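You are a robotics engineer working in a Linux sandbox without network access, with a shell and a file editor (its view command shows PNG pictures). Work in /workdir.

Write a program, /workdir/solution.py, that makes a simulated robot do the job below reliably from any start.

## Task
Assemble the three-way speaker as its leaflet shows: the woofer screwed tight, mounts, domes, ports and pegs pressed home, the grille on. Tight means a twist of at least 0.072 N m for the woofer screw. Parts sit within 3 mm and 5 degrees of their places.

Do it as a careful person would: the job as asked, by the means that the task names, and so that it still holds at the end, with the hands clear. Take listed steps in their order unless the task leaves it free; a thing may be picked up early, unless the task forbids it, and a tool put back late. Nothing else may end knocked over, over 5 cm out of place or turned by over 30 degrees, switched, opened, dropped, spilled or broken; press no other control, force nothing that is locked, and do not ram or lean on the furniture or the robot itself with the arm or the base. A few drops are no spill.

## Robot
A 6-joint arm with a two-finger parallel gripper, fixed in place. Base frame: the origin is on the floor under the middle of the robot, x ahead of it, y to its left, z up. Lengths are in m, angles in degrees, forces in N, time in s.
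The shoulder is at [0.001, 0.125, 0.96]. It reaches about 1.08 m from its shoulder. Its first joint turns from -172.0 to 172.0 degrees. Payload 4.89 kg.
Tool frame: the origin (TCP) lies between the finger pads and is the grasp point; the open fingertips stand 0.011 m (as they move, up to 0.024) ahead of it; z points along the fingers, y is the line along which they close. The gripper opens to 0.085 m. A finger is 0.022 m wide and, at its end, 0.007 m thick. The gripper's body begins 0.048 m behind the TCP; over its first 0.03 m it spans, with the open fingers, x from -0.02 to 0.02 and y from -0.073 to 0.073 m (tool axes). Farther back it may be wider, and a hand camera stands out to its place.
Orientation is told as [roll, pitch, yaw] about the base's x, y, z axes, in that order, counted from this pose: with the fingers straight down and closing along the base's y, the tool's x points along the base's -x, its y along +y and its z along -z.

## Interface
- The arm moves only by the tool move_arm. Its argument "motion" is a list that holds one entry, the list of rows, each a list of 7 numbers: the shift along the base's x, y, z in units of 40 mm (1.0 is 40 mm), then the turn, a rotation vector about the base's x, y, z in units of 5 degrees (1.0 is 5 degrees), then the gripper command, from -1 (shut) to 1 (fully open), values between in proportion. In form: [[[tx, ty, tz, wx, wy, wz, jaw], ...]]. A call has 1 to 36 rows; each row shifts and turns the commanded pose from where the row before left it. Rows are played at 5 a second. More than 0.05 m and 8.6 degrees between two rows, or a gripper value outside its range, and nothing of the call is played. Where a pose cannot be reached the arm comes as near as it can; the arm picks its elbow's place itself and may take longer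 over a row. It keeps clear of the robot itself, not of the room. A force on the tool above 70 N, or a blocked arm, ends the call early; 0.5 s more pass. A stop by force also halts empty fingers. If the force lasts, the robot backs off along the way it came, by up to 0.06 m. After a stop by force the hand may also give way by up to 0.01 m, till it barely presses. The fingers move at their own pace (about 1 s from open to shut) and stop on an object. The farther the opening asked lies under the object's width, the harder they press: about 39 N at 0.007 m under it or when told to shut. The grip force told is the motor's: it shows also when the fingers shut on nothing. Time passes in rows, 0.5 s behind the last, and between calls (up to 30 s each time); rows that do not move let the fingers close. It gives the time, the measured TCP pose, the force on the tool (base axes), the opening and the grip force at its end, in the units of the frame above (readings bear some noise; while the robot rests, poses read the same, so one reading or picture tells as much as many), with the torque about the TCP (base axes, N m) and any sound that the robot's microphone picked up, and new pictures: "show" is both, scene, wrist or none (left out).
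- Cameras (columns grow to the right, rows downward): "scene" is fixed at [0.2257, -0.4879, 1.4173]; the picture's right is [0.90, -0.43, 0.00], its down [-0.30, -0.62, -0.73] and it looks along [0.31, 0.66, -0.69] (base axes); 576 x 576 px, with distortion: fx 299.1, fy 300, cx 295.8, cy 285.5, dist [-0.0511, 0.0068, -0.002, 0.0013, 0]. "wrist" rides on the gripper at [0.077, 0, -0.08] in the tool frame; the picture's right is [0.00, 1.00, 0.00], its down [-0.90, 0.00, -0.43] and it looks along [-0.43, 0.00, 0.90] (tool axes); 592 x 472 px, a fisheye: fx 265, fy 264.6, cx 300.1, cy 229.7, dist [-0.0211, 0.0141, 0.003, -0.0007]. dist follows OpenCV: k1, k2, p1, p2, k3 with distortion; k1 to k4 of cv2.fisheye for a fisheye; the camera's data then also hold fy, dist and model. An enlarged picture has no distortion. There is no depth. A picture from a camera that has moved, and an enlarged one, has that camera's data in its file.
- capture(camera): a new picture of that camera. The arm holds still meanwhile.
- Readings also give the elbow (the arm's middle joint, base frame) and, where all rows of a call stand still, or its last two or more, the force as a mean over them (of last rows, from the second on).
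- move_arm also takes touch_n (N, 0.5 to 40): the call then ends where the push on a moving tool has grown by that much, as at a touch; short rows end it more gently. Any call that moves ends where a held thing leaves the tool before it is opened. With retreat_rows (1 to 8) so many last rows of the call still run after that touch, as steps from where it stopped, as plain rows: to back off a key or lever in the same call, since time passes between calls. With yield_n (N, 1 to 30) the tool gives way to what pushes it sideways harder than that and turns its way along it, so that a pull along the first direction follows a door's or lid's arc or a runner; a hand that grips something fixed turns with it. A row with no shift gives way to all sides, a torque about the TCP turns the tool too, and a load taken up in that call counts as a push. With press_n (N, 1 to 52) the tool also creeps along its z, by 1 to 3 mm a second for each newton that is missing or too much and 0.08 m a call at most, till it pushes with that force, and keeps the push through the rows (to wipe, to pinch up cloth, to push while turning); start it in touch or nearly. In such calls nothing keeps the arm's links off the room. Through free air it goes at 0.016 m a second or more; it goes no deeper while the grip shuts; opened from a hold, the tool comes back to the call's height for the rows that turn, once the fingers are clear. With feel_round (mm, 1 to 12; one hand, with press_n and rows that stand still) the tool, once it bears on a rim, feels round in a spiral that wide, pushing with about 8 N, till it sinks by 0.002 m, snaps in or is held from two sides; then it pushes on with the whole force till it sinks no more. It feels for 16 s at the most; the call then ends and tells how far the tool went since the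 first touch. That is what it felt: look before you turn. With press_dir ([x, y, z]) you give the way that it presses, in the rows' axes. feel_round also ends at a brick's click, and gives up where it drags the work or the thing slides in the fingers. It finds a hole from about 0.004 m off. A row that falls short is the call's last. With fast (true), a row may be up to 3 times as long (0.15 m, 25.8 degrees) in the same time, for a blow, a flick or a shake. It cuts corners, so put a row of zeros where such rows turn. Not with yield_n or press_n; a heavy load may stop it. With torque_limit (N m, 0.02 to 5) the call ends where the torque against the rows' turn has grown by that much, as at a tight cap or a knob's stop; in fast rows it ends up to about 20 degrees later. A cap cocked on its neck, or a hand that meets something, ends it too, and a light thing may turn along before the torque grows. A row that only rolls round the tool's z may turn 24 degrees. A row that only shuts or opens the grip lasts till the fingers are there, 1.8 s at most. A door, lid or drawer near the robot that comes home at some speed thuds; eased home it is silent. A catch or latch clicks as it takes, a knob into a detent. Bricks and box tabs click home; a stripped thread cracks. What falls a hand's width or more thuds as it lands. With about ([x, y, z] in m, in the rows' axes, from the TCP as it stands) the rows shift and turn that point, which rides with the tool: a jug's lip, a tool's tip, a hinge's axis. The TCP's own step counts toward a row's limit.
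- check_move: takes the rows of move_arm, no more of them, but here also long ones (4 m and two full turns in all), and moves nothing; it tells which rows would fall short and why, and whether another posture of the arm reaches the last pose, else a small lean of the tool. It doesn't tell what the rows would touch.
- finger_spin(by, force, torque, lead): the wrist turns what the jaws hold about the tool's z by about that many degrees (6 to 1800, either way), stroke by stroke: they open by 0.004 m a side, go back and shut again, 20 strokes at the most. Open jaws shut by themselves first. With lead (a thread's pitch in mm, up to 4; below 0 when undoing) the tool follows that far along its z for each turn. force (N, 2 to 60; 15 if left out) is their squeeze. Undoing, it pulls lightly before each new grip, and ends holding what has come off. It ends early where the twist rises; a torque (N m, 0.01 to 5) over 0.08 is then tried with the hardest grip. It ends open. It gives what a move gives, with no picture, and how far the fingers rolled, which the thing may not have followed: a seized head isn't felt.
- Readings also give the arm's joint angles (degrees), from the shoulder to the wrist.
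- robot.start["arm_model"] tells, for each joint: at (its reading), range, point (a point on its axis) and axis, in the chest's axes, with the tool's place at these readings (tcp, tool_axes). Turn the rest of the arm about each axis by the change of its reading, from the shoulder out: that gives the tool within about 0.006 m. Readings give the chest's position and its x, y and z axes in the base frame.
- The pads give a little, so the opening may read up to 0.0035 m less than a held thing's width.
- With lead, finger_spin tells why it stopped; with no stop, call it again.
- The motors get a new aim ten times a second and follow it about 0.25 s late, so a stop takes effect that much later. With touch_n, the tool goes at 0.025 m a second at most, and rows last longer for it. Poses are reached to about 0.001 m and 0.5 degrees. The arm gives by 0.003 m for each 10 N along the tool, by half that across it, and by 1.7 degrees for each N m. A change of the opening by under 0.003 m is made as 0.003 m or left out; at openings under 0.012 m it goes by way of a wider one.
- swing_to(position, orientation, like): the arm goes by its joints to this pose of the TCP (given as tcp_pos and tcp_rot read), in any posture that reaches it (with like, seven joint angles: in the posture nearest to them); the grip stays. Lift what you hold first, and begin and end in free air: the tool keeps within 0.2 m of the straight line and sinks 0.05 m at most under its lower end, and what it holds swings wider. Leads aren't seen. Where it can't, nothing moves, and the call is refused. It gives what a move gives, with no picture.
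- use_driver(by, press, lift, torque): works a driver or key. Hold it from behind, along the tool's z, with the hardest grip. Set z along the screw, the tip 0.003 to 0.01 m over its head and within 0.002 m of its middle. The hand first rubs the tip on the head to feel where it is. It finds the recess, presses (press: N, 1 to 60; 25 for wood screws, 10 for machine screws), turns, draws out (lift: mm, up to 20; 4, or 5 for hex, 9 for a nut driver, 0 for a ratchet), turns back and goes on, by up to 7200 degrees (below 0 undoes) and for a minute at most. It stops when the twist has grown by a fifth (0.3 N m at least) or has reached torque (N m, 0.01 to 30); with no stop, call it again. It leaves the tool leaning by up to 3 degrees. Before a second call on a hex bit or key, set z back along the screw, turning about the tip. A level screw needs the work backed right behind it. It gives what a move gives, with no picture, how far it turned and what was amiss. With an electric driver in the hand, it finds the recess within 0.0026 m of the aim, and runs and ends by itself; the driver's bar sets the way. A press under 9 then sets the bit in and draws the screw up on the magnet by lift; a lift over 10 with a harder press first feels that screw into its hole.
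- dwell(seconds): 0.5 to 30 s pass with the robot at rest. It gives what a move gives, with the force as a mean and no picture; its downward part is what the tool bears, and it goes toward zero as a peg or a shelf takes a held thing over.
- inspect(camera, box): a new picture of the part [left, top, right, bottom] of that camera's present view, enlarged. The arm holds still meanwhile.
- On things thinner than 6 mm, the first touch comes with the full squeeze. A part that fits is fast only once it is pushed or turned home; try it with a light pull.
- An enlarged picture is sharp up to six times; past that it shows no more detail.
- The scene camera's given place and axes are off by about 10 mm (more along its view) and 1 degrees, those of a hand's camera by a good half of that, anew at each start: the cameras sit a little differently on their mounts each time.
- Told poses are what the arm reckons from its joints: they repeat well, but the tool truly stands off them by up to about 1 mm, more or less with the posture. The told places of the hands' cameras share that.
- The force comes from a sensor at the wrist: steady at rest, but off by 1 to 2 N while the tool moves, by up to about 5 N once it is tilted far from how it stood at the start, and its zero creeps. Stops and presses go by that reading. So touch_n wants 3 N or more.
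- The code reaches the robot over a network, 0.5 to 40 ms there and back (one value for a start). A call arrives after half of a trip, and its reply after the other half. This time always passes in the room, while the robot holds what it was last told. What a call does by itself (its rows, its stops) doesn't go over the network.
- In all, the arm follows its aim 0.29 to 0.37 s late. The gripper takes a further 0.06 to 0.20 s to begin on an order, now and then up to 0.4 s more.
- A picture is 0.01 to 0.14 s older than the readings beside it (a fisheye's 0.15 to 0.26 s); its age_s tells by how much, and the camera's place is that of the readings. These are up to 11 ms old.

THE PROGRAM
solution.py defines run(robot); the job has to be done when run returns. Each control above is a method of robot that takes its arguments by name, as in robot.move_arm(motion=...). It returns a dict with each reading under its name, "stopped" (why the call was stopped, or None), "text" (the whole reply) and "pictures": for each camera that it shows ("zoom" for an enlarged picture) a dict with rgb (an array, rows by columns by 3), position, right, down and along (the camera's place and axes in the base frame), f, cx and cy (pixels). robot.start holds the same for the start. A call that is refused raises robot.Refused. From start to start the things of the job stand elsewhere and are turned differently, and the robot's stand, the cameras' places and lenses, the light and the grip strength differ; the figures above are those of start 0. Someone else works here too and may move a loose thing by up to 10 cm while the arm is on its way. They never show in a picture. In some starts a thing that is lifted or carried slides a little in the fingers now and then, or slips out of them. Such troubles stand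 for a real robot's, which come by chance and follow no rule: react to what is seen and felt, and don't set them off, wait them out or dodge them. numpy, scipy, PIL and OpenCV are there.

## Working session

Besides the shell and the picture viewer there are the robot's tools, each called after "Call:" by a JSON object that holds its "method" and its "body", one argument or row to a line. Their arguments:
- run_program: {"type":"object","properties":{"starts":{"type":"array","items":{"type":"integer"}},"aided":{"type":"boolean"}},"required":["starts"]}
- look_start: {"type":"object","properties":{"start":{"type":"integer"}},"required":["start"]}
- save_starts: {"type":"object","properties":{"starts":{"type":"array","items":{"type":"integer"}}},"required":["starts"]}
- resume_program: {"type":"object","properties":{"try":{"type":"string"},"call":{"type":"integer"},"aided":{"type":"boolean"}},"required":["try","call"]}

Start 0 reads:
time: 0.0
tcp_pos: [0.412, 0.3136, 1.0638]
tcp_rot: [0.0, 0.1, 0.0]
ft_force: [0.0, 0.0, 0.0]
moment: [0.0, 0.0, 0.0]
grip_width: 0.0851
grasp_force: 0.1
joint angles: [25.1, -4.3, 0.0, 105.8, 101.4, 90.0, 25.1]
elbow: [0.028, -0.0071, 1.3842]
chest position: [-0.0, -0.0, 0.9598]
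chest axes: [[1.0, 0.0002, 0.0], [-0.0002, 1.0, 0.0], [0.0, 0.0, 1.0]]
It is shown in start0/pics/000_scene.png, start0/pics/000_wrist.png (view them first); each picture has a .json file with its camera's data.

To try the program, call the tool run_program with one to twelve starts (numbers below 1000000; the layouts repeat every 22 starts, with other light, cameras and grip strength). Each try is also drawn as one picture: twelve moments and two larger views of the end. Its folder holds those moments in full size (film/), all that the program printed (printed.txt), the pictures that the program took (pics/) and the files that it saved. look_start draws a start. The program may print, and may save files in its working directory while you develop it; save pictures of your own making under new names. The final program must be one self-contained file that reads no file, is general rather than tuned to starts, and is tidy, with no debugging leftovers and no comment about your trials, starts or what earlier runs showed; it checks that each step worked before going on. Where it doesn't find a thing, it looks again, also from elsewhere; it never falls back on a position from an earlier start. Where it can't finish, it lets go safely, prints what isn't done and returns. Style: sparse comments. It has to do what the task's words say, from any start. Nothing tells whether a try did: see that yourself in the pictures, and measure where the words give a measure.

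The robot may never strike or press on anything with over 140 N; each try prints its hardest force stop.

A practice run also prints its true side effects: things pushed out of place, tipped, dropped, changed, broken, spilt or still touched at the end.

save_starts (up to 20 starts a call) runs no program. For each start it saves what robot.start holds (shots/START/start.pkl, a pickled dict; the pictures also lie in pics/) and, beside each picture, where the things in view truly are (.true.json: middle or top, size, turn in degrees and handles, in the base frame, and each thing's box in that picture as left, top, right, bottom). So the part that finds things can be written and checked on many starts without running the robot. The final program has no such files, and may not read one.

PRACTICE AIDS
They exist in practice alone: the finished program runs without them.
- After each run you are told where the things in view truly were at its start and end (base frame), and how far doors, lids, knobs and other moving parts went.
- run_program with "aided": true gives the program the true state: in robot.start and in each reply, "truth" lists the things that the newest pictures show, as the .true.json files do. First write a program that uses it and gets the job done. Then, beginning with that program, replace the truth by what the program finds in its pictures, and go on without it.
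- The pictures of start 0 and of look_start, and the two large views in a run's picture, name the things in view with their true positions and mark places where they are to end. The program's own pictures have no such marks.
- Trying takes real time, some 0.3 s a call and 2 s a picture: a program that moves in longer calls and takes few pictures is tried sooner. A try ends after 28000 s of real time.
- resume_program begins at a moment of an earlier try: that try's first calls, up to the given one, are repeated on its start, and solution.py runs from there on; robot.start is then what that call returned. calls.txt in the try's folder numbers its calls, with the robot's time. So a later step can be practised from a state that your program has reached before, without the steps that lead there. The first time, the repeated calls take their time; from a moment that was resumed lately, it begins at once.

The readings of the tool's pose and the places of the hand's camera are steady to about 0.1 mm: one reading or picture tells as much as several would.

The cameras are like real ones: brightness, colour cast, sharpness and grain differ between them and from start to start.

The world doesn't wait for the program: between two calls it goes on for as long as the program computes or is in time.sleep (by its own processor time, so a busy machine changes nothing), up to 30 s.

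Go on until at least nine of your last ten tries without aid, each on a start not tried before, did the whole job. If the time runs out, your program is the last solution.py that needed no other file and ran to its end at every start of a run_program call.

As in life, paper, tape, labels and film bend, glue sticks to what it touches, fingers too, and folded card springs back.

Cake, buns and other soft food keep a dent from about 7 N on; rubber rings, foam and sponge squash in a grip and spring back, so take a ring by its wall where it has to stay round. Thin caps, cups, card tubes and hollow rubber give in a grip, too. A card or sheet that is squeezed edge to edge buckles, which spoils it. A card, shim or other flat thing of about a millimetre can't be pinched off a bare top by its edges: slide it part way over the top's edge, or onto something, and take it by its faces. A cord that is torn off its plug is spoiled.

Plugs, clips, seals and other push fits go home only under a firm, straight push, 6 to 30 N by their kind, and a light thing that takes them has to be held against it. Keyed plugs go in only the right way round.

```bash
cd /workdir && ls -laR . | head -50 && cat start0/pics/*.json && nproc && free -g && python3 -c "import cv2, numpy, scipy; print(cv2.__version__, numpy.__version__, scipy.__version__)"
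```

```text
.:
total 16
drwxr-xr-x  4 agent agent 4096 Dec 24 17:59 .
drwxr-xr-x 22 root  root  4096 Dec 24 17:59 ..
drwxr-xr-x  2 agent agent 4096 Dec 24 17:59 pics
drwxr-xr-x  3 agent agent 4096 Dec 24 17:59 start0

./pics:
total 8
drwxr-xr-x 2 agent agent 4096 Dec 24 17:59 .
drwxr-xr-x 4 agent agent 4096 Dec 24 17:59 ..

./start0:
total 12
drwxr-xr-x 3 agent agent 4096 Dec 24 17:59 .
drwxr-xr-x 4 agent agent 4096 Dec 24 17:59 ..
drwxr-xr-x 2 agent agent 4096 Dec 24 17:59 pics

./start0/pics:
total 796
drwxr-xr-x 2 agent agent   4096 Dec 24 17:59 .
drwxr-xr-x 3 agent agent   4096 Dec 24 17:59 ..
-rw-r--r-- 1 agent agent    275 Jan  1  1970 000_scene.json
-rw-r--r-- 1 agent agent 421076 Jan  1  1970 000_scene.png
-rw-r--r-- 1 agent agent    272 Jan  1  1970 000_wrist.json
-rw-r--r-- 1 agent agent 373731 Jan  1  1970 000_wrist.png
{"position": [0.2257, -0.4879, 1.4173], "right": [0.9018, -0.4322, 0.0], "down": [-0.2966, -0.6187, -0.7275], "along": [0.3144, 0.656, -0.6861], "f": 299.1, "cx": 295.8, "cy": 285.5, "fy": 300.0, "dist": [-0.0511, 0.0068, -0.002, 0.0013, 0], "model": "radial", "age_s": 0.12}{"position": [0.3352, 0.3127, 1.1432], "right": [0.0008, 1.0, 0.0002], "down": [0.9031, -0.0009, 0.4294], "along": [0.4294, -0.0001, -0.9031], "f": 265.0, "cx": 300.1, "cy": 229.7, "fy": 264.6, "dist": [-0.0211, 0.0141, 0.003, -0.0007], "model": "fisheye", "age_s": 0.177}2
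               total        used        free      shared  buff/cache   available
Mem:               3           0           3           0           0           3
Swap:              0           0           0
4.12.0 2.3.5 1.16.1
```

View /workdir/start0/pics/000_scene.png

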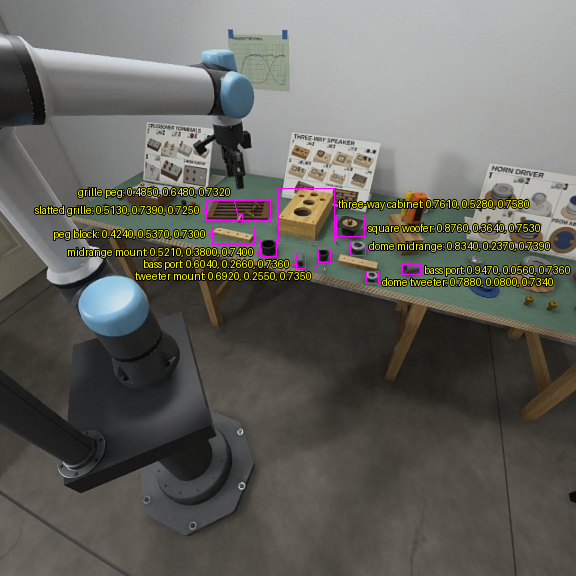

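View /workdir/start0/pics/000_wrist.png

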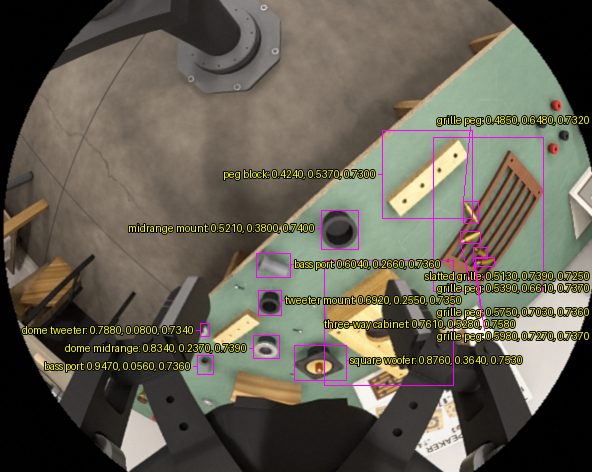

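Call:
{"method": "save_starts", "body": {
  "starts": [0,1,2,3,4,5,6,7,8,9,10,11,12,13,14,15,16,17,18,19]
}}

```text
shots/0: start.pkl, pics/000_scene.true.json, pics/000_wrist.true.json
shots/1: start.pkl, pics/000_scene.true.json, pics/000_wrist.true.json
shots/2: start.pkl, pics/000_scene.true.json, pics/000_wrist.true.json
shots/3: start.pkl, pics/000_scene.true.json, pics/000_wrist.true.json
shots/4: start.pkl, pics/000_scene.true.json, pics/000_wrist.true.json
shots/5: start.pkl, pics/000_scene.true.json, pics/000_wrist.true.json
shots/6: start.pkl, pics/000_scene.true.json, pics/000_wrist.true.json
shots/7: start.pkl, pics/000_scene.true.json, pics/000_wrist.true.json
shots/8: start.pkl, pics/000_scene.true.json, pics/000_wrist.true.json
shots/9: start.pkl, pics/000_scene.true.json, pics/000_wrist.true.json
shots/10: start.pkl, pics/000_scene.true.json, pics/000_wrist.true.json
shots/11: start.pkl, pics/000_scene.true.json, pics/000_wrist.true.json
shots/12: start.pkl, pics/000_scene.true.json, pics/000_wrist.true.json
shots/13: start.pkl, pics/000_scene.true.json, pics/000_wrist.true.json
shots/14: start.pkl, pics/000_scene.true.json, pics/000_wrist.true.json
shots/15: start.pkl, pics/000_scene.true.json, pics/000_wrist.true.json
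shots/16: start.pkl, pics/000_scene.true.json, pics/000_wrist.true.json
shots/17: start.pkl, pics/000_scene.true.json, pics/000_wrist.true.json
shots/18: start.pkl, pics/000_scene.true.json, pics/000_wrist.true.json
shots/19: start.pkl, pics/000_scene.true.json, pics/000_wrist.true.json
```

Call:
{"method": "save_starts", "body": {
  "starts": [20,21]
}}

```text
shots/20: start.pkl, pics/000_scene.true.json, pics/000_wrist.true.json
shots/21: start.pkl, pics/000_scene.true.json, pics/000_wrist.true.json
```

```bash
cd /workdir && ls -R shots/0 && cat shots/0/pics/000_scene.true.json && echo && cat shots/0/pics/000_wrist.true.json && python3 -c "
import pickle
d=pickle.load(open('shots/0/start.pkl','rb'))
for k,v in d.items():
    if k=='pictures':
        for c,p in v.items():
            print(c,{a:(b if a!='rgb' else b.shape) for a,b in p.items()})
    else: print(k,':',v)
"
```

```text
shots/0:
pics
start.pkl

shots/0/pics:
000_scene.json
000_scene.png
000_scene.true.json
000_wrist.json
000_wrist.png
000_wrist.true.json
{"time_s": 0.0, "things": [{"name": "three-way cabinet", "centre": [0.761, 0.528, 0.758], "size": [0.28, 0.16, 0.076], "yaw": 45.0, "tilt": 0, "foot_top_z": [0.72, 0.796], "box": [278, 188, 334, 241]}, {"name": "square woofer", "centre": [0.876, 0.364, 0.753], "size": [0.093, 0.093, 0.066], "yaw": -53.0, "tilt": 0, "foot_top_z": [0.72, 0.786], "box": [336, 215, 364, 236]}, {"name": "slatted grille", "centre": [0.513, 0.739, 0.725], "size": [0.28, 0.16, 0.01], "yaw": -26.0, "tilt": 0, "foot_top_z": [0.72, 0.73], "box": [206, 200, 270, 220]}, {"name": "midrange mount", "centre": [0.521, 0.38, 0.74], "size": [0.06, 0.06, 0.04], "yaw": -158.0, "tilt": 0, "foot_top_z": [0.72, 0.76], "box": [260, 239, 276, 256]}, {"name": "dome midrange", "centre": [0.834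, 0.237, 0.739], "size": [0.056, 0.056, 0.038], "yaw": -73.0, "tilt": 0, "foot_top_z": [0.72, 0.758], "box": [350, 241, 365, 255]}, {"name": "tweeter mount", "centre": [0.692, 0.255, 0.735], "size": [0.044, 0.044, 0.03], "yaw": -67.0, "tilt": 0, "foot_top_z": [0.72, 0.75], "box": [318, 249, 330, 262]}, {"name": "dome tweeter", "centre": [0.788, 0.08, 0.734], "size": [0.04, 0.04, 0.028], "yaw": 165.0, "tilt": 0, "foot_top_z": [0.72, 0.748], "box": [366, 271, 378, 283]}, {"name": "bass port", "centre": [0.604, 0.266, 0.736], "size": [0.035, 0.035, 0.053], "yaw": 62.0, "tilt": 84, "foot_top_z": [0.715, 0.756], "box": [296, 253, 305, 268]}, {"name": "bass port", "centre": [0.947, 0.056, 0.736], "size": [0.035, 0.035, 0.053], "yaw": -11.0, "tilt": 84, "foot_top_z": [0.715, 0.756], "box": [402, 264, 420, 274]}, {"name": "grille peg", "centre": [0.539, 0.661, 0.737], "size": [0.014, 0.014, 0.051], "yaw": 7.0, "tilt": 90, "foot_top_z": [0.729, 0.744]}, {"name": "grille peg", "centre": [0.575, 0.703, 0.736], "size": [0.014, 0.014, 0.051], "yaw": 64.0, "tilt": 84, "foot_top_z": [0.727, 0.746]}, {"name": "grille peg", "centre": [0.598, 0.727, 0.737], "size": [0.014, 0.014, 0.051], "yaw": 115.0, "tilt": 89, "foot_top_z": [0.73, 0.744]}, {"name": "grille peg", "centre": [0.485, 0.648, 0.732], "size": [0.014, 0.014, 0.051], "yaw": -92.0, "tilt": 111, "foot_top_z": [0.714, 0.749], "box": [237, 214, 242, 223]}, {"name": "peg block", "centre": [0.424, 0.537, 0.73], "size": [0.17, 0.036, 0.02], "yaw": -45.0, "tilt": 0, "foot_top_z": [0.72, 0.74], "box": [212, 227, 254, 244]}]}
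{"time_s": 0.0, "things": [{"name": "three-way cabinet", "centre": [0.761, 0.528, 0.758], "size": [0.28, 0.16, 0.076], "yaw": 45.0, "tilt": 0, "foot_top_z": [0.72, 0.796], "box": [324, 260, 453, 385]}, {"name": "square woofer", "centre": [0.876, 0.364, 0.753], "size": [0.093, 0.093, 0.066], "yaw": -53.0, "tilt": 0, "foot_top_z": [0.72, 0.786], "box": [294, 345, 346, 380]}, {"name": "slatted grille", "centre": [0.513, 0.739, 0.725], "size": [0.28, 0.16, 0.01], "yaw": -26.0, "tilt": 0, "foot_top_z": [0.72, 0.73], "box": [433, 137, 543, 291]}, {"name": "midrange mount", "centre": [0.521, 0.38, 0.74], "size": [0.06, 0.06, 0.04], "yaw": -158.0, "tilt": 0, "foot_top_z": [0.72, 0.76], "box": [321, 210, 358, 249]}, {"name": "dome midrange", "centre": [0.834, 0.237, 0.739], "size": [0.056, 0.056, 0.038], "yaw": -73.0, "tilt": 0, "foot_top_z": [0.72, 0.758], "box": [253, 335, 279, 358]}, {"name": "tweeter mount", "centre": [0.692, 0.255, 0.735], "size": [0.044, 0.044, 0.03], "yaw": -67.0, "tilt": 0, "foot_top_z": [0.72, 0.75], "box": [258, 290, 281, 315]}, {"name": "dome tweeter", "centre": [0.788, 0.08, 0.734], "size": [0.04, 0.04, 0.028], "yaw": 165.0, "tilt": 0, "foot_top_z": [0.72, 0.748], "box": [200, 323, 209, 336]}, {"name": "bass port", "centre": [0.604, 0.266, 0.736], "size": [0.035, 0.035, 0.053], "yaw": 62.0, "tilt": 84, "foot_top_z": [0.715, 0.756], "box": [256, 253, 290, 277]}, {"name": "bass port", "centre": [0.947, 0.056, 0.736], "size": [0.035, 0.035, 0.053], "yaw": -11.0, "tilt": 84, "foot_top_z": [0.715, 0.756], "box": [197, 355, 213, 374]}, {"name": "grille peg", "centre": [0.539, 0.661, 0.737], "size": [0.014, 0.014, 0.051], "yaw": 7.0, "tilt": 90, "foot_top_z": [0.729, 0.744], "box": [460, 231, 480, 243]}, {"name": "grille peg", "centre": [0.575, 0.703, 0.736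], "size": [0.014, 0.014, 0.051], "yaw": 64.0, "tilt": 84, "foot_top_z": [0.727, 0.746], "box": [473, 247, 487, 258]}, {"name": "grille peg", "centre": [0.598, 0.727, 0.737], "size": [0.014, 0.014, 0.051], "yaw": 115.0, "tilt": 89, "foot_top_z": [0.73, 0.744], "box": [475, 257, 494, 266]}, {"name": "grille peg", "centre": [0.485, 0.648, 0.732], "size": [0.014, 0.014, 0.051], "yaw": -92.0, "tilt": 111, "foot_top_z": [0.714, 0.749], "box": [463, 201, 478, 223]}, {"name": "peg block", "centre": [0.424, 0.537, 0.73], "size": [0.17, 0.036, 0.02], "yaw": -45.0, "tilt": 0, "foot_top_z": [0.72, 0.74], "box": [382, 130, 472, 218]}]}stopped : None
text : time: 0.0
tcp_pos: [0.412, 0.3136, 1.0638]
tcp_rot: [0.0, 0.1, 0.0]
ft_force: [0.0, 0.0, 0.0]
moment: [0.0, 0.0, 0.0]
grip_width: 0.0851
grasp_force: 0.1
joint angles: [25.1, -4.3, 0.0, 105.8, 101.4, 90.0, 25.1]
elbow: [0.028, -0.0071, 1.3842]
chest position: [-0.0, -0.0, 0.9598]
chest axes: [[1.0, 0.0002, 0.0], [-0.0002, 1.0, 0.0], [0.0, 0.0, 1.0]]
time : 0.0
tcp_pos : [0.412, 0.3136, 1.0638]
tcp_rot : [0.0, 0.1, 0.0]
ft_force : [0.0, 0.0, 0.0]
moment : [0.0, 0.0, 0.0]
grip_width : 0.0851
grasp_force : 0.1
joint angles : [25.1, -4.3, 0.0, 105.8, 101.4, 90.0, 25.1]
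elbow : [0.028, -0.0071, 1.3842]
chest position : [-0.0, -0.0, 0.9598]
chest axes : [[1.0, 0.0002, 0.0], [-0.0002, 1.0, 0.0], [0.0, 0.0, 1.0]]
scene {'position': array([ 0.2257, -0.4879,  1.4173]), 'right': array([ 0.9018, -0.4322,  0.    ]), 'down': array([-0.2966, -0.6187, -0.7275]), 'along': array([ 0.3144,  0.656 , -0.6861]), 'f': 299.1, 'cx': 295.8, 'cy': 285.5, 'fy': 300.0, 'dist': array([-0.0511,  0.0068, -0.002 ,  0.0013,  0.    ]), 'model': 'radial', 'age_s': 0.12, 'rgb': (576, 576, 3)}
wrist {'position': array([0.3352, 0.3127, 1.1432]), 'right': array([8.e-04, 1.e+00, 2.e-04]), 'down': array([ 9.031e-01, -9.000e-04,  4.294e-01]), 'along': array([ 4.294e-01, -1.000e-04, -9.031e-01]), 'f': 265.0, 'cx': 300.1, 'cy': 229.7, 'fy': 264.6, 'dist': array([-0.0211,  0.0141,  0.003 , -0.0007]), 'model': 'fisheye', 'age_s': 0.177, 'rgb': (472, 592, 3)}
arm_model : {'at': [25.13, -4.34, 0.0, 105.8, 101.41, 89.95, 25.09], 'range': [[-170.0, 170.0], [-95.0, 112.0], [0.0, 0.0], [2.0, 164.0], [-66.0, 273.0], [-170.0, 170.0], [-175.0, 175.0]], 'point': [[0.06, 0.0, 0.0], [0.0014, 0.1249, 0.0], [0.0014, 0.1249, 0.0], [0.0279, -0.0073, 0.4238], [0.3757, 0.1558, 0.3459], [0.3218, 0.2708, 0.3459], [0.4122, 0.3133, 0.2458]], 'axis': [[0.0, 0.0, 1.0], [-0.4246, 0.9054, 0.0], [0.0, 0.0, 0.0], [-0.4246, 0.9054, 0.0], [0.4246, -0.9054, 0.0], [-0.9054, -0.4246, 0.0008], [-0.001, 0.0004, -1.0]], 'slides': [False, False, False, False, False, False, False], 'tcp': [0.4121, 0.3134, 0.1038], 'tool_axes': [[-1.0, -0.0006, 0.001], [-0.0006, 1.0, 0.0004], [-0.001, 0.0004, -1.0]]}
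```

```bash
cd /workdir && cat > show_truth.py <<'E'
import json,pickle,sys
for s in range(22):
    d=pickle.load(open(f'shots/{s}/start.pkl','rb'))
    th={}
    for c in('scene','wrist'):
        for t in json.load(open(f'shots/{s}/pics/000_{c}.true.json'))['things']:
            th[(t['name'],tuple(t['centre']))]=t
    print('== start',s,'tcp',d['tcp_pos'],d['tcp_rot'],'chest',d['chest position'],'scene',d['pictures']['scene']['position'],d['pictures']['scene']['along'], d['joint angles'])
    for k,t in th.items():
        print('   %-18s'%t['name'],t['centre'],t['size'],t['yaw'],t['tilt'],t['foot_top_z'])
E
python3 show_truth.py | head -190
```

```text
== start 0 tcp [0.412, 0.3136, 1.0638] [0.0, 0.1, 0.0] chest [-0.0, -0.0, 0.9598] scene [ 0.2257 -0.4879  1.4173] [ 0.3144  0.656  -0.6861] [25.1, -4.3, 0.0, 105.8, 101.4, 90.0, 25.1]
   three-way cabinet  [0.761, 0.528, 0.758] [0.28, 0.16, 0.076] 45.0 0 [0.72, 0.796]
   square woofer      [0.876, 0.364, 0.753] [0.093, 0.093, 0.066] -53.0 0 [0.72, 0.786]
   slatted grille     [0.513, 0.739, 0.725] [0.28, 0.16, 0.01] -26.0 0 [0.72, 0.73]
   midrange mount     [0.521, 0.38, 0.74] [0.06, 0.06, 0.04] -158.0 0 [0.72, 0.76]
   dome midrange      [0.834, 0.237, 0.739] [0.056, 0.056, 0.038] -73.0 0 [0.72, 0.758]
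   tweeter mount      [0.692, 0.255, 0.735] [0.044, 0.044, 0.03] -67.0 0 [0.72, 0.75]
   dome tweeter       [0.788, 0.08, 0.734] [0.04, 0.04, 0.028] 165.0 0 [0.72, 0.748]
   bass port          [0.604, 0.266, 0.736] [0.035, 0.035, 0.053] 62.0 84 [0.715, 0.756]
   bass port          [0.947, 0.056, 0.736] [0.035, 0.035, 0.053] -11.0 84 [0.715, 0.756]
   grille peg         [0.539, 0.661, 0.737] [0.014, 0.014, 0.051] 7.0 90 [0.729, 0.744]
   grille peg         [0.575, 0.703, 0.736] [0.014, 0.014, 0.051] 64.0 84 [0.727, 0.746]
   grille peg         [0.598, 0.727, 0.737] [0.014, 0.014, 0.051] 115.0 89 [0.73, 0.744]
   grille peg         [0.485, 0.648, 0.732] [0.014, 0.014, 0.051] -92.0 111 [0.714, 0.749]
   peg block          [0.424, 0.537, 0.73] [0.17, 0.036, 0.02] -45.0 0 [0.72, 0.74]
== start 1 tcp [0.5847, 0.2475, 1.0507] [0.0, 0.0, 0.0] chest [-0.0, 0.0, 0.96] scene [0.4052 0.5019 1.256 ] [ 0.3453  0.1233 -0.9304] [11.9, 11.1, 0.0, 91.4, 102.4, 90.0, 11.9]
   three-way cabinet  [0.752, 0.473, 0.758] [0.28, 0.16, 0.076] 137.0 0 [0.72, 0.796]
   square woofer      [1.019, 0.371, 0.753] [0.093, 0.093, 0.066] 147.0 0 [0.72, 0.786]
   slatted grille     [0.511, 0.683, 0.725] [0.28, 0.16, 0.01] -41.0 0 [0.72, 0.73]
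   midrange mount     [0.548, 0.387, 0.74] [0.06, 0.06, 0.04] 99.0 0 [0.72, 0.76]
   dome midrange      [0.946, 0.244, 0.739] [0.056, 0.056, 0.038] -128.0 0 [0.72, 0.758]
   tweeter mount      [0.663, 0.355, 0.735] [0.044, 0.044, 0.03] -49.0 0 [0.72, 0.75]
   dome tweeter       [0.875, 0.086, 0.734] [0.04, 0.04, 0.028] -113.0 0 [0.72, 0.748]
   bass port          [0.619, 0.242, 0.736] [0.035, 0.035, 0.053] 142.0 84 [0.715, 0.756]
   bass port          [0.848, 0.285, 0.736] [0.035, 0.035, 0.053] 117.0 84 [0.715, 0.756]
   grille peg         [0.516, 0.679, 0.737] [0.014, 0.014, 0.051] -155.0 90 [0.73, 0.744]
   grille peg         [0.584, 0.704, 0.737] [0.014, 0.014, 0.051] -146.0 84 [0.727, 0.746]
   grille peg         [0.615, 0.392, 0.727] [0.014, 0.014, 0.051] -149.0 90 [0.72, 0.734]
   grille peg         [0.651, 0.291, 0.727] [0.014, 0.014, 0.051] 68.0 90 [0.72, 0.734]
   screw block        [0.788, 0.166, 0.73] [0.14, 0.036, 0.02] -45.0 0 [0.72, 0.74]
== start 2 tcp [0.5236, 0.2897, 1.0232] [-0.1, 0.0, 0.1] chest [0.0001, -0.0001, 0.9601] scene [ 0.4043 -0.4878  1.2622] [ 0.2832  0.8054 -0.5207] [17.8, 7.5, 0.0, 99.7, 107.2, 90.1, 17.7]
   three-way cabinet  [0.736, 0.235, 0.758] [0.28, 0.16, 0.076] 46.0 0 [0.72, 0.796]
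   square woofer      [0.913, 0.173, 0.753] [0.093, 0.093, 0.066] 42.0 0 [0.72, 0.786]
   slatted grille     [0.476, 0.472, 0.725] [0.28, 0.16, 0.01] -45.0 0 [0.72, 0.73]
   midrange mount     [0.484, 0.144, 0.74] [0.06, 0.06, 0.04] -131.0 0 [0.72, 0.76]
   dome midrange      [0.81, 0.059, 0.739] [0.056, 0.056, 0.038] -14.0 0 [0.72, 0.758]
   tweeter mount      [0.675, 0.449, 0.735] [0.044, 0.044, 0.03] 43.0 0 [0.72, 0.75]
   dome tweeter       [0.856, -0.012, 0.734] [0.04, 0.04, 0.028] -167.0 0 [0.72, 0.748]
   bass port          [0.551, 0.075, 0.736] [0.035, 0.035, 0.053] -7.0 84 [0.715, 0.756]
   bass port          [0.626, -0.005, 0.736] [0.035, 0.035, 0.053] -3.0 84 [0.715, 0.756]
   grille peg         [0.542, 0.257, 0.727] [0.014, 0.014, 0.051] -116.0 90 [0.72, 0.734]
   grille peg         [0.25, 0.325, 0.727] [0.014, 0.014, 0.051] -148.0 90 [0.72, 0.734]
   grille peg         [0.388, 0.482, 0.727] [0.014, 0.014, 0.051] 46.0 90 [0.718, 0.735]
   grille peg         [0.394, 0.245, 0.727] [0.014, 0.014, 0.051] -72.0 90 [0.72, 0.734]
   peg block          [0.395, 0.302, 0.73] [0.17, 0.036, 0.02] -58.0 0 [0.72, 0.74]
== start 3 tcp [0.1798, 0.4726, 1.017] [0.0, 0.0, 0.0] chest [0.0, 0.0, 0.96] scene [0.2232 0.6432 1.2569] [ 0.2121 -0.4482 -0.8684] [59.8, -0.3, 0.0, 109.1, 108.8, 90.0, 59.8]
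   three-way cabinet  [0.795, 0.421, 0.758] [0.28, 0.16, 0.076] 133.0 0 [0.72, 0.796]
   square woofer      [0.884, 0.203, 0.753] [0.093, 0.093, 0.066] -121.0 0 [0.72, 0.786]
   slatted grille     [0.551, 0.661, 0.725] [0.28, 0.16, 0.01] -42.0 0 [0.72, 0.73]
   midrange mount     [0.593, 0.325, 0.74] [0.06, 0.06, 0.04] 132.0 0 [0.72, 0.76]
   dome midrange      [0.683, 0.087, 0.739] [0.056, 0.056, 0.038] 180.0 0 [0.72, 0.758]
   tweeter mount      [0.507, 0.292, 0.735] [0.044, 0.044, 0.03] 112.0 0 [0.72, 0.75]
   dome tweeter       [0.676, 0.225, 0.734] [0.04, 0.04, 0.028] -58.0 0 [0.72, 0.748]
   bass port          [0.595, 0.194, 0.736] [0.035, 0.035, 0.053] -67.0 84 [0.715, 0.756]
   bass port          [0.626, 0.26, 0.736] [0.035, 0.035, 0.053] -138.0 84 [0.715, 0.756]
   grille peg         [0.57, 0.434, 0.727] [0.014, 0.014, 0.051] -25.0 90 [0.72, 0.734]
   grille peg         [0.695, 0.321, 0.727] [0.014, 0.014, 0.051] 104.0 90 [0.72, 0.734]
   grille peg         [0.516, 0.75, 0.737] [0.014, 0.014, 0.051] -149.0 90 [0.73, 0.744]
   grille peg         [0.303, 0.465, 0.727] [0.014, 0.014, 0.051] 37.0 90 [0.72, 0.734]
   peg block          [0.458, 0.453, 0.73] [0.17, 0.036, 0.02] -20.0 0 [0.72, 0.74]
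   black terminal nut [0.276, 0.742, 0.73] [0.024, 0.024, 0.02] -45.0 0 [0.72, 0.74]
   red terminal nut   [0.226, 0.792, 0.73] [0.024, 0.024, 0.02] -45.0 0 [0.72, 0.74]
== start 4 tcp [0.2768, 0.5159, 1.084] [0.0, -0.1, 0.0] chest [-0.0002, 0.0001, 0.9601] scene [0.3999 0.644  1.4162] [-0.0064 -0.4002 -0.9164] [53.4, 7.4, 0.0, 90.7, 98.1, 90.0, 53.3]
   three-way cabinet  [0.799, 0.458, 0.758] [0.28, 0.16, 0.076] 146.0 0 [0.72, 0.796]
   square woofer      [1.031, 0.345, 0.753] [0.093, 0.093, 0.066] -77.0 0 [0.72, 0.786]
   slatted grille     [0.533, 0.685, 0.725] [0.28, 0.16, 0.01] -46.0 0 [0.72, 0.73]
   midrange mount     [0.571, 0.382, 0.74] [0.06, 0.06, 0.04] 26.0 0 [0.72, 0.76]
   dome midrange      [0.854, 0.226, 0.739] [0.056, 0.056, 0.038] -54.0 0 [0.72, 0.758]
   tweeter mount      [0.661, 0.334, 0.735] [0.044, 0.044, 0.03] -34.0 0 [0.72, 0.75]
   dome tweeter       [0.928, 0.136, 0.734] [0.04, 0.04, 0.028] 100.0 0 [0.72, 0.748]
   bass port          [0.599, 0.272, 0.736] [0.035, 0.035, 0.053] 32.0 84 [0.715, 0.756]
   bass port          [0.935, 0.033, 0.736] [0.035, 0.035, 0.053] -95.0 84 [0.715, 0.756]
   grille peg         [0.55, 0.552, 0.737] [0.014, 0.014, 0.051] -122.0 90 [0.73, 0.744]
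   grille peg         [0.529, 0.5, 0.727] [0.014, 0.014, 0.051] -133.0 90 [0.72, 0.734]
   grille peg         [0.655, 0.193, 0.727] [0.014, 0.014, 0.051] 112.0 90 [0.72, 0.734]
   grille peg         [0.716, 0.269, 0.727] [0.014, 0.014, 0.051] -172.0 90 [0.72, 0.734]
   peg block          [0.434, 0.543, 0.73] [0.17, 0.036, 0.02] -46.0 0 [0.72, 0.74]
   black terminal nut [0.311, 0.778, 0.73] [0.024, 0.024, 0.02] -45.0 0 [0.72, 0.74]
== start 5 tcp [0.4088, -0.1665, 1.05] [0.0, 0.0, 0.0] chest [-0.0002, -0.0001, 0.96] scene [0.0586 0.494  1.4191] [ 0.5675 -0.3986 -0.7205] [-45.8, -16.7, 0.0, 117.7, 101.0, 90.1, -45.8]
   three-way cabinet  [0.742, 0.318, 0.758] [0.28, 0.16, 0.076] -45.0 0 [0.72, 0.796]
   square woofer      [1.001, 0.23, 0.753] [0.093, 0.093, 0.066] -152.0 0 [0.72, 0.786]
   slatted grille     [0.532, 0.561, 0.725] [0.28, 0.16, 0.01] -44.0 0 [0.72, 0.73]
   midrange mount     [0.542, 0.315, 0.74] [0.06, 0.06, 0.04] -48.0 0 [0.72, 0.76]
   dome midrange      [0.802, 0.106, 0.739] [0.056, 0.056, 0.038] -37.0 0 [0.72, 0.758]
   tweeter mount      [0.893, 0.192, 0.735] [0.044, 0.044, 0.03] 136.0 0 [0.72, 0.75]
   dome tweeter       [0.921, 0.077, 0.734] [0.04, 0.04, 0.028] 45.0 0 [0.72, 0.748]
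   bass port          [0.599, 0.259, 0.736] [0.035, 0.035, 0.053] 21.0 84 [0.715, 0.756]
   bass port          [0.75, -0.052, 0.735] [0.035, 0.035, 0.053] 169.0 84 [0.715, 0.756]
   grille peg         [0.508, 0.658, 0.737] [0.014, 0.014, 0.051] 23.0 84 [0.727, 0.746]
   grille peg         [0.429, 0.3, 0.727] [0.014, 0.014, 0.051] -85.0 90 [0.72, 0.734]
   grille peg         [0.566, 0.172, 0.727] [0.014, 0.014, 0.051] -162.0 90 [0.72, 0.734]
   grille peg         [0.499, 0.236, 0.727] [0.014, 0.014, 0.051] -45.0 90 [0.72, 0.734]
== start 6 tcp [0.6151, 0.0591, 0.991] [0.0, 0.0, 0.0] chest [0.0001, -0.0, 0.96] scene [0.061  0.4977 1.2599] [ 0.7299 -0.1526 -0.6662] [-7.8, 10.5, 0.0, 101.2, 111.7, 90.0, -7.9]
   three-way cabinet  [0.749, 0.474, 0.758] [0.28, 0.16, 0.076] -40.0 0 [0.72, 0.796]
   square woofer      [0.926, 0.315, 0.753] [0.093, 0.093, 0.066] -165.0 0 [0.72, 0.786]
   slatted grille     [0.533, 0.726, 0.725] [0.28, 0.16, 0.01] -39.0 0 [0.72, 0.73]
   woofer screw       [0.737, 0.142, 0.723] [0.009, 0.009, 0.02] 136.0 81 [0.716, 0.73]
   woofer screw       [0.767, 0.104, 0.723] [0.009, 0.009, 0.02] 11.0 81 [0.716, 0.73]
   woofer screw       [0.655, 0.223, 0.723] [0.009, 0.009, 0.02] -56.0 81 [0.716, 0.73]
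   woofer screw       [0.661, 0.347, 0.723] [0.009, 0.009, 0.02] -43.0 81 [0.716, 0.73]
   midrange mount     [0.346, 0.661, 0.74] [0.06, 0.06, 0.04] 135.0 0 [0.72, 0.76]
   dome midrange      [0.796, 0.25, 0.739] [0.056, 0.056, 0.038] -43.0 0 [0.72, 0.758]
   tweeter mount      [0.619, 0.404, 0.735] [0.044, 0.044, 0.03] -4.0 0 [0.72, 0.75]
   dome tweeter       [0.892, 0.154, 0.734] [0.04, 0.04, 0.028] 134.0 0 [0.72, 0.748]
   bass port          [0.498, 0.391, 0.736] [0.035, 0.035, 0.053] 20.0 84 [0.71, 0.761]
   bass port          [0.706, 0.279, 0.736] [0.035, 0.035, 0.053] 63.0 84 [0.715, 0.756]
   grille peg         [0.516, 0.643, 0.737] [0.014, 0.014, 0.051] -146.0 90 [0.73, 0.744]
   grille peg         [0.663, 0.68, 0.737] [0.014, 0.014, 0.051] 177.0 90 [0.73, 0.744]
   grille peg         [0.532, 0.43, 0.727] [0.014, 0.014, 0.051] 160.0 90 [0.72, 0.734]
== start 7 tcp [0.554, 0.0801, 1.0151] [-0.1, 0.1, 0.0] chest [-0.0, 0.0, 0.9599] scene [0.2316 0.6437 1.4116] [ 0.5142 -0.2827 -0.8097] [-6.3, 1.6, 0.0, 107.4, 108.9, 90.1, -6.3]
   three-way cabinet  [0.692, 0.409, 0.758] [0.28, 0.16, 0.076] -45.0 0 [0.72, 0.796]
   square woofer      [0.958, 0.337, 0.753] [0.093, 0.093, 0.066] -9.0 0 [0.72, 0.786]
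   slatted grille     [0.509, 0.663, 0.725] [0.28, 0.16, 0.01] -43.0 0 [0.72, 0.73]
   woofer screw       [0.578, 0.225, 0.723] [0.009, 0.009, 0.02] -31.0 81 [0.716, 0.73]
   midrange mount     [0.488, 0.339, 0.74] [0.06, 0.06, 0.04] 39.0 0 [0.72, 0.76]
   dome midrange      [0.809, 0.19, 0.739] [0.056, 0.056, 0.038] 95.0 0 [0.72, 0.758]
   tweeter mount      [0.516, 0.24, 0.735] [0.044, 0.044, 0.03] -31.0 0 [0.72, 0.75]
   dome tweeter       [0.665, 0.255, 0.734] [0.04, 0.04, 0.028] -169.0 0 [0.72, 0.748]
   bass port          [0.617, 0.183, 0.736] [0.035, 0.035, 0.053] -16.0 84 [0.715, 0.756]
   bass port          [0.593, 0.301, 0.736] [0.035, 0.035, 0.053] -26.0 84 [0.715, 0.756]
   grille peg         [0.536, 0.412, 0.727] [0.014, 0.014, 0.051] -149.0 90 [0.72, 0.734]
   grille peg         [0.426, 0.363, 0.727] [0.014, 0.014, 0.051] 54.0 90 [0.72, 0.734]
   grille peg         [0.553, 0.354, 0.727] [0.014, 0.014, 0.051] -149.0 90 [0.72, 0.734]
   grille peg         [0.302, 0.565, 0.727] [0.014, 0.014, 0.051] -155.0 90 [0.72, 0.734]
   screw block        [0.753, 0.131, 0.73] [0.14, 0.036, 0.02] -45.0 0 [0.72, 0.74]
== start 8 tcp [0.5298, 0.1834, 0.987] [0.0, 0.0, 0.0] chest [0.0001, 0.0, 0.96] scene [0.2282 0.498  1.2574] [ 0.5431 -0.1286 -0.8298] [5.9, 3.5, 0.0, 109.8, 113.4, 90.0, 6.0]
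   three-way cabinet  [0.741, 0.428, 0.758] [0.28, 0.16, 0.076] -44.0 0 [0.72, 0.796]
   square woofer      [0.887, 0.265, 0.753] [0.093, 0.093, 0.066] -22.0 0 [0.72, 0.786]
   slatted grille     [0.48, 0.694, 0.725] [0.28, 0.16, 0.01] -36.0 0 [0.72, 0.73]
   woofer screw       [0.499, 0.33, 0.723] [0.009, 0.009, 0.02] -124.0 81 [0.716, 0.73]
   midrange mount     [0.573, 0.387, 0.74] [0.06, 0.06, 0.04] -100.0 0 [0.72, 0.76]
   dome midrange      [0.66, 0.203, 0.739] [0.056, 0.056, 0.038] -131.0 0 [0.72, 0.758]
   tweeter mount      [0.401, 0.397, 0.735] [0.044, 0.044, 0.03] 159.0 0 [0.72, 0.75]
   dome tweeter       [0.905, 0.1, 0.734] [0.04, 0.04, 0.028] 105.0 0 [0.72, 0.748]
   bass port          [0.62, 0.292, 0.736] [0.035, 0.035, 0.053] -32.0 84 [0.715, 0.756]
   bass port          [0.716, 0.258, 0.736] [0.035, 0.035, 0.053] 158.0 84 [0.715, 0.756]
   grille peg         [0.505, 0.706, 0.736] [0.014, 0.014, 0.051] 9.0 84 [0.727, 0.746]
   grille peg         [0.682, 0.634, 0.727] [0.014, 0.014, 0.051] -114.0 90 [0.72, 0.734]
   grille peg         [0.573, 0.587, 0.737] [0.014, 0.014, 0.051] -5.0 90 [0.73, 0.744]
   grille peg         [0.575, 0.628, 0.737] [0.014, 0.014, 0.051] -111.0 90 [0.73, 0.744]
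   screw block        [0.753, 0.131, 0.73] [0.14, 0.036, 0.02] -45.0 0 [0.72, 0.74]
   peg block          [0.389, 0.502, 0.73] [0.17, 0.036, 0.02] -45.0 0 [0.72, 0.74]
== start 9 tcp [0.5602, -0.0146, 1.0342] [0.0, 0.0, -0.1] chest [0.0001, 0.0, 0.96] scene [0.058  0.4955 1.418 ] [ 0.5334 -0.2985 -0.7915] [-17.2, 0.7, 0.0, 105.3, 106.1, 90.0, -17.1]
   three-way cabinet  [0.742, 0.389, 0.758] [0.28, 0.16, 0.076] -45.0 0 [0.72, 0.796]
   square woofer      [1.028, 0.299, 0.753] [0.093, 0.093, 0.066] -51.0 0 [0.72, 0.786]
   slatted grille     [0.54, 0.617, 0.725] [0.28, 0.16, 0.01] -40.0 0 [0.72, 0.73]
   midrange mount     [0.579, 0.244, 0.74] [0.06, 0.06, 0.04] -114.0 0 [0.72, 0.76]
   dome midrange      [0.931, 0.38, 0.739] [0.056, 0.056, 0.038] 131.0 0 [0.72, 0.758]
   tweeter mount      [0.668, 0.167, 0.735] [0.044, 0.044, 0.03] 29.0 0 [0.72, 0.75]
   dome tweeter       [0.909, 0.152, 0.734] [0.04, 0.04, 0.028] 50.0 0 [0.72, 0.748]
   bass port          [0.646, 0.294, 0.736] [0.035, 0.035, 0.053] -128.0 84 [0.715, 0.756]
   bass port          [0.918, -0.017, 0.736] [0.035, 0.035, 0.053] -102.0 84 [0.715, 0.756]
   grille peg         [0.447, 0.537, 0.727] [0.014, 0.014, 0.051] 124.0 90 [0.72, 0.734]
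   grille peg         [0.634, 0.666, 0.729] [0.014, 0.014, 0.051] -17.0 100 [0.715, 0.744]
   grille peg         [0.384, 0.42, 0.727] [0.014, 0.014, 0.051] 98.0 90 [0.72, 0.734]
   grille peg         [0.382, 0.583, 0.727] [0.014, 0.014, 0.051] 79.0 90 [0.72, 0.734]
   screw block        [0.788, 0.095, 0.73] [0.14, 0.036, 0.02] -45.0 0 [0.72, 0.74]
== start 10 tcp [0.5544, 0.0796, 1.0102] [0.0, 0.0, 0.0] chest [0.0001, -0.0001, 0.9601] scene [0.4049 0.6454 1.2565] [ 0.3255 -0.306  -0.8947] [-6.4, 1.8, 0.0, 107.9, 109.7, 90.0, -6.4]
   three-way cabinet  [0.758, 0.478, 0.758] [0.28, 0.16, 0.076] -41.0 0 [0.72, 0.796]
   square woofer      [0.988, 0.32, 0.753] [0.093, 0.093, 0.066] 33.0 0 [0.72, 0.786]
   slatted grille     [0.541, 0.696, 0.725] [0.28, 0.16, 0.01] -49.0 0 [0.72, 0.73]
   woofer screw       [0.697, 0.361, 0.723] [0.009, 0.009, 0.02] -121.0 81 [0.716, 0.73]
   woofer screw       [0.67, 0.381, 0.723] [0.009, 0.009, 0.02] -32.0 81 [0.716, 0.73]
   midrange mount     [0.355, 0.679, 0.74] [0.06, 0.06, 0.04] 147.0 0 [0.72, 0.76]
   dome midrange      [0.879, 0.263, 0.739] [0.056, 0.056, 0.038] -58.0 0 [0.72, 0.758]
   tweeter mount      [0.587, 0.452, 0.735] [0.044, 0.044, 0.03] -38.0 0 [0.72, 0.75]
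   dome tweeter       [0.696, 0.159, 0.734] [0.04, 0.04, 0.028] -171.0 0 [0.72, 0.748]
   bass port          [0.669, 0.306, 0.736] [0.035, 0.035, 0.053] -40.0 84 [0.715, 0.756]
   bass port          [0.605, 0.241, 0.735] [0.035, 0.035, 0.053] -121.0 83 [0.715, 0.756]
   grille peg         [0.374, 0.535, 0.727] [0.014, 0.014, 0.051] 117.0 90 [0.72, 0.734]
   grille peg         [0.312, 0.544, 0.727] [0.014, 0.014, 0.051] 120.0 90 [0.72, 0.734]
   grille peg         [0.478, 0.569, 0.727] [0.014, 0.014, 0.051] -98.0 90 [0.72, 0.734]
   grille peg         [0.29, 0.619, 0.727] [0.014, 0.014, 0.051] -62.0 90 [0.72, 0.734]
   screw block        [0.788, 0.166, 0.73] [0.14, 0.036, 0.02] -45.0 0 [0.72, 0.74]
== start 11 tcp [0.5119, 0.3734, 1.0788] [0.0, 0.0, 0.0] chest [0.0001, -0.0, 0.9601] scene [ 0.2243 -0.4901  1.4194] [ 0.2845  0.6535 -0.7015] [26.4, 11.2, 0.0, 86.9, 98.2, 90.0, 26.4]
   three-way cabinet  [0.591, 0.479, 0.758] [0.28, 0.16, 0.076] -37.0 0 [0.72, 0.796]
   square woofer      [0.863, 0.382, 0.753] [0.093, 0.093, 0.066] 64.0 0 [0.72, 0.786]
   slatted grille     [0.368, 0.715, 0.725] [0.28, 0.16, 0.01] -32.0 0 [0.72, 0.73]
   midrange mount     [0.507, 0.326, 0.74] [0.06, 0.06, 0.04] 81.0 0 [0.72, 0.76]
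   dome midrange      [0.667, 0.265, 0.739] [0.056, 0.056, 0.038] -148.0 0 [0.72, 0.758]
   tweeter mount      [0.317, 0.433, 0.735] [0.044, 0.044, 0.03] -175.0 0 [0.72, 0.75]
   dome tweeter       [0.528, 0.175, 0.734] [0.04, 0.04, 0.028] 163.0 0 [0.72, 0.748]
   bass port          [0.427, 0.295, 0.736] [0.035, 0.035, 0.053] 52.0 84 [0.715, 0.756]
   bass port          [0.666, 0.069, 0.736] [0.035, 0.035, 0.053] -95.0 84 [0.715, 0.756]
   grille peg         [0.396, 0.351, 0.727] [0.014, 0.014, 0.051] -160.0 90 [0.72, 0.734]
   grille peg         [0.145, 0.661, 0.727] [0.014, 0.014, 0.051] 44.0 90 [0.72, 0.734]
   grille peg         [0.399, 0.807, 0.727] [0.014, 0.014, 0.051] -56.0 90 [0.72, 0.734]
   grille peg         [0.507, 0.717, 0.737] [0.014, 0.014, 0.051] 45.0 90 [0.728, 0.745]
   screw block        [0.612, 0.202, 0.73] [0.14, 0.036, 0.02] -45.0 0 [0.72, 0.74]
   electric cross screwdriver [0.818, 0.162, 0.879] [0.042, 0.042, 0.134] 30.0 0 [0.812, 0.946]Traceback (most recent call last):
  File "/workdir/show_truth.py", line 10, in <module>
    print('   %-18s'%t['name'],t['centre'],t['size'],t['yaw'],t['tilt'],t['foot_top_z'])
                                           ~^^^^^^^^
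KeyError: 'size'
```

```bash
cd /workdir && mkdir -p v && python3 -c "
import cv2,numpy as np
for n,rng in enumerate([range(0,6),range(6,12),range(12,18),range(18,22)]):
    ims=[cv2.imread(f'shots/{s}/pics/000_scene.png') for s in rng]
    while len(ims)<6: ims.append(np.zeros_like(ims[0]))
    cv2.imwrite(f'v/scenes{n}.png',np.vstack([np.hstack(ims[:3]),np.hstack(ims[3:])]))
"
```

```text
(no output)
```

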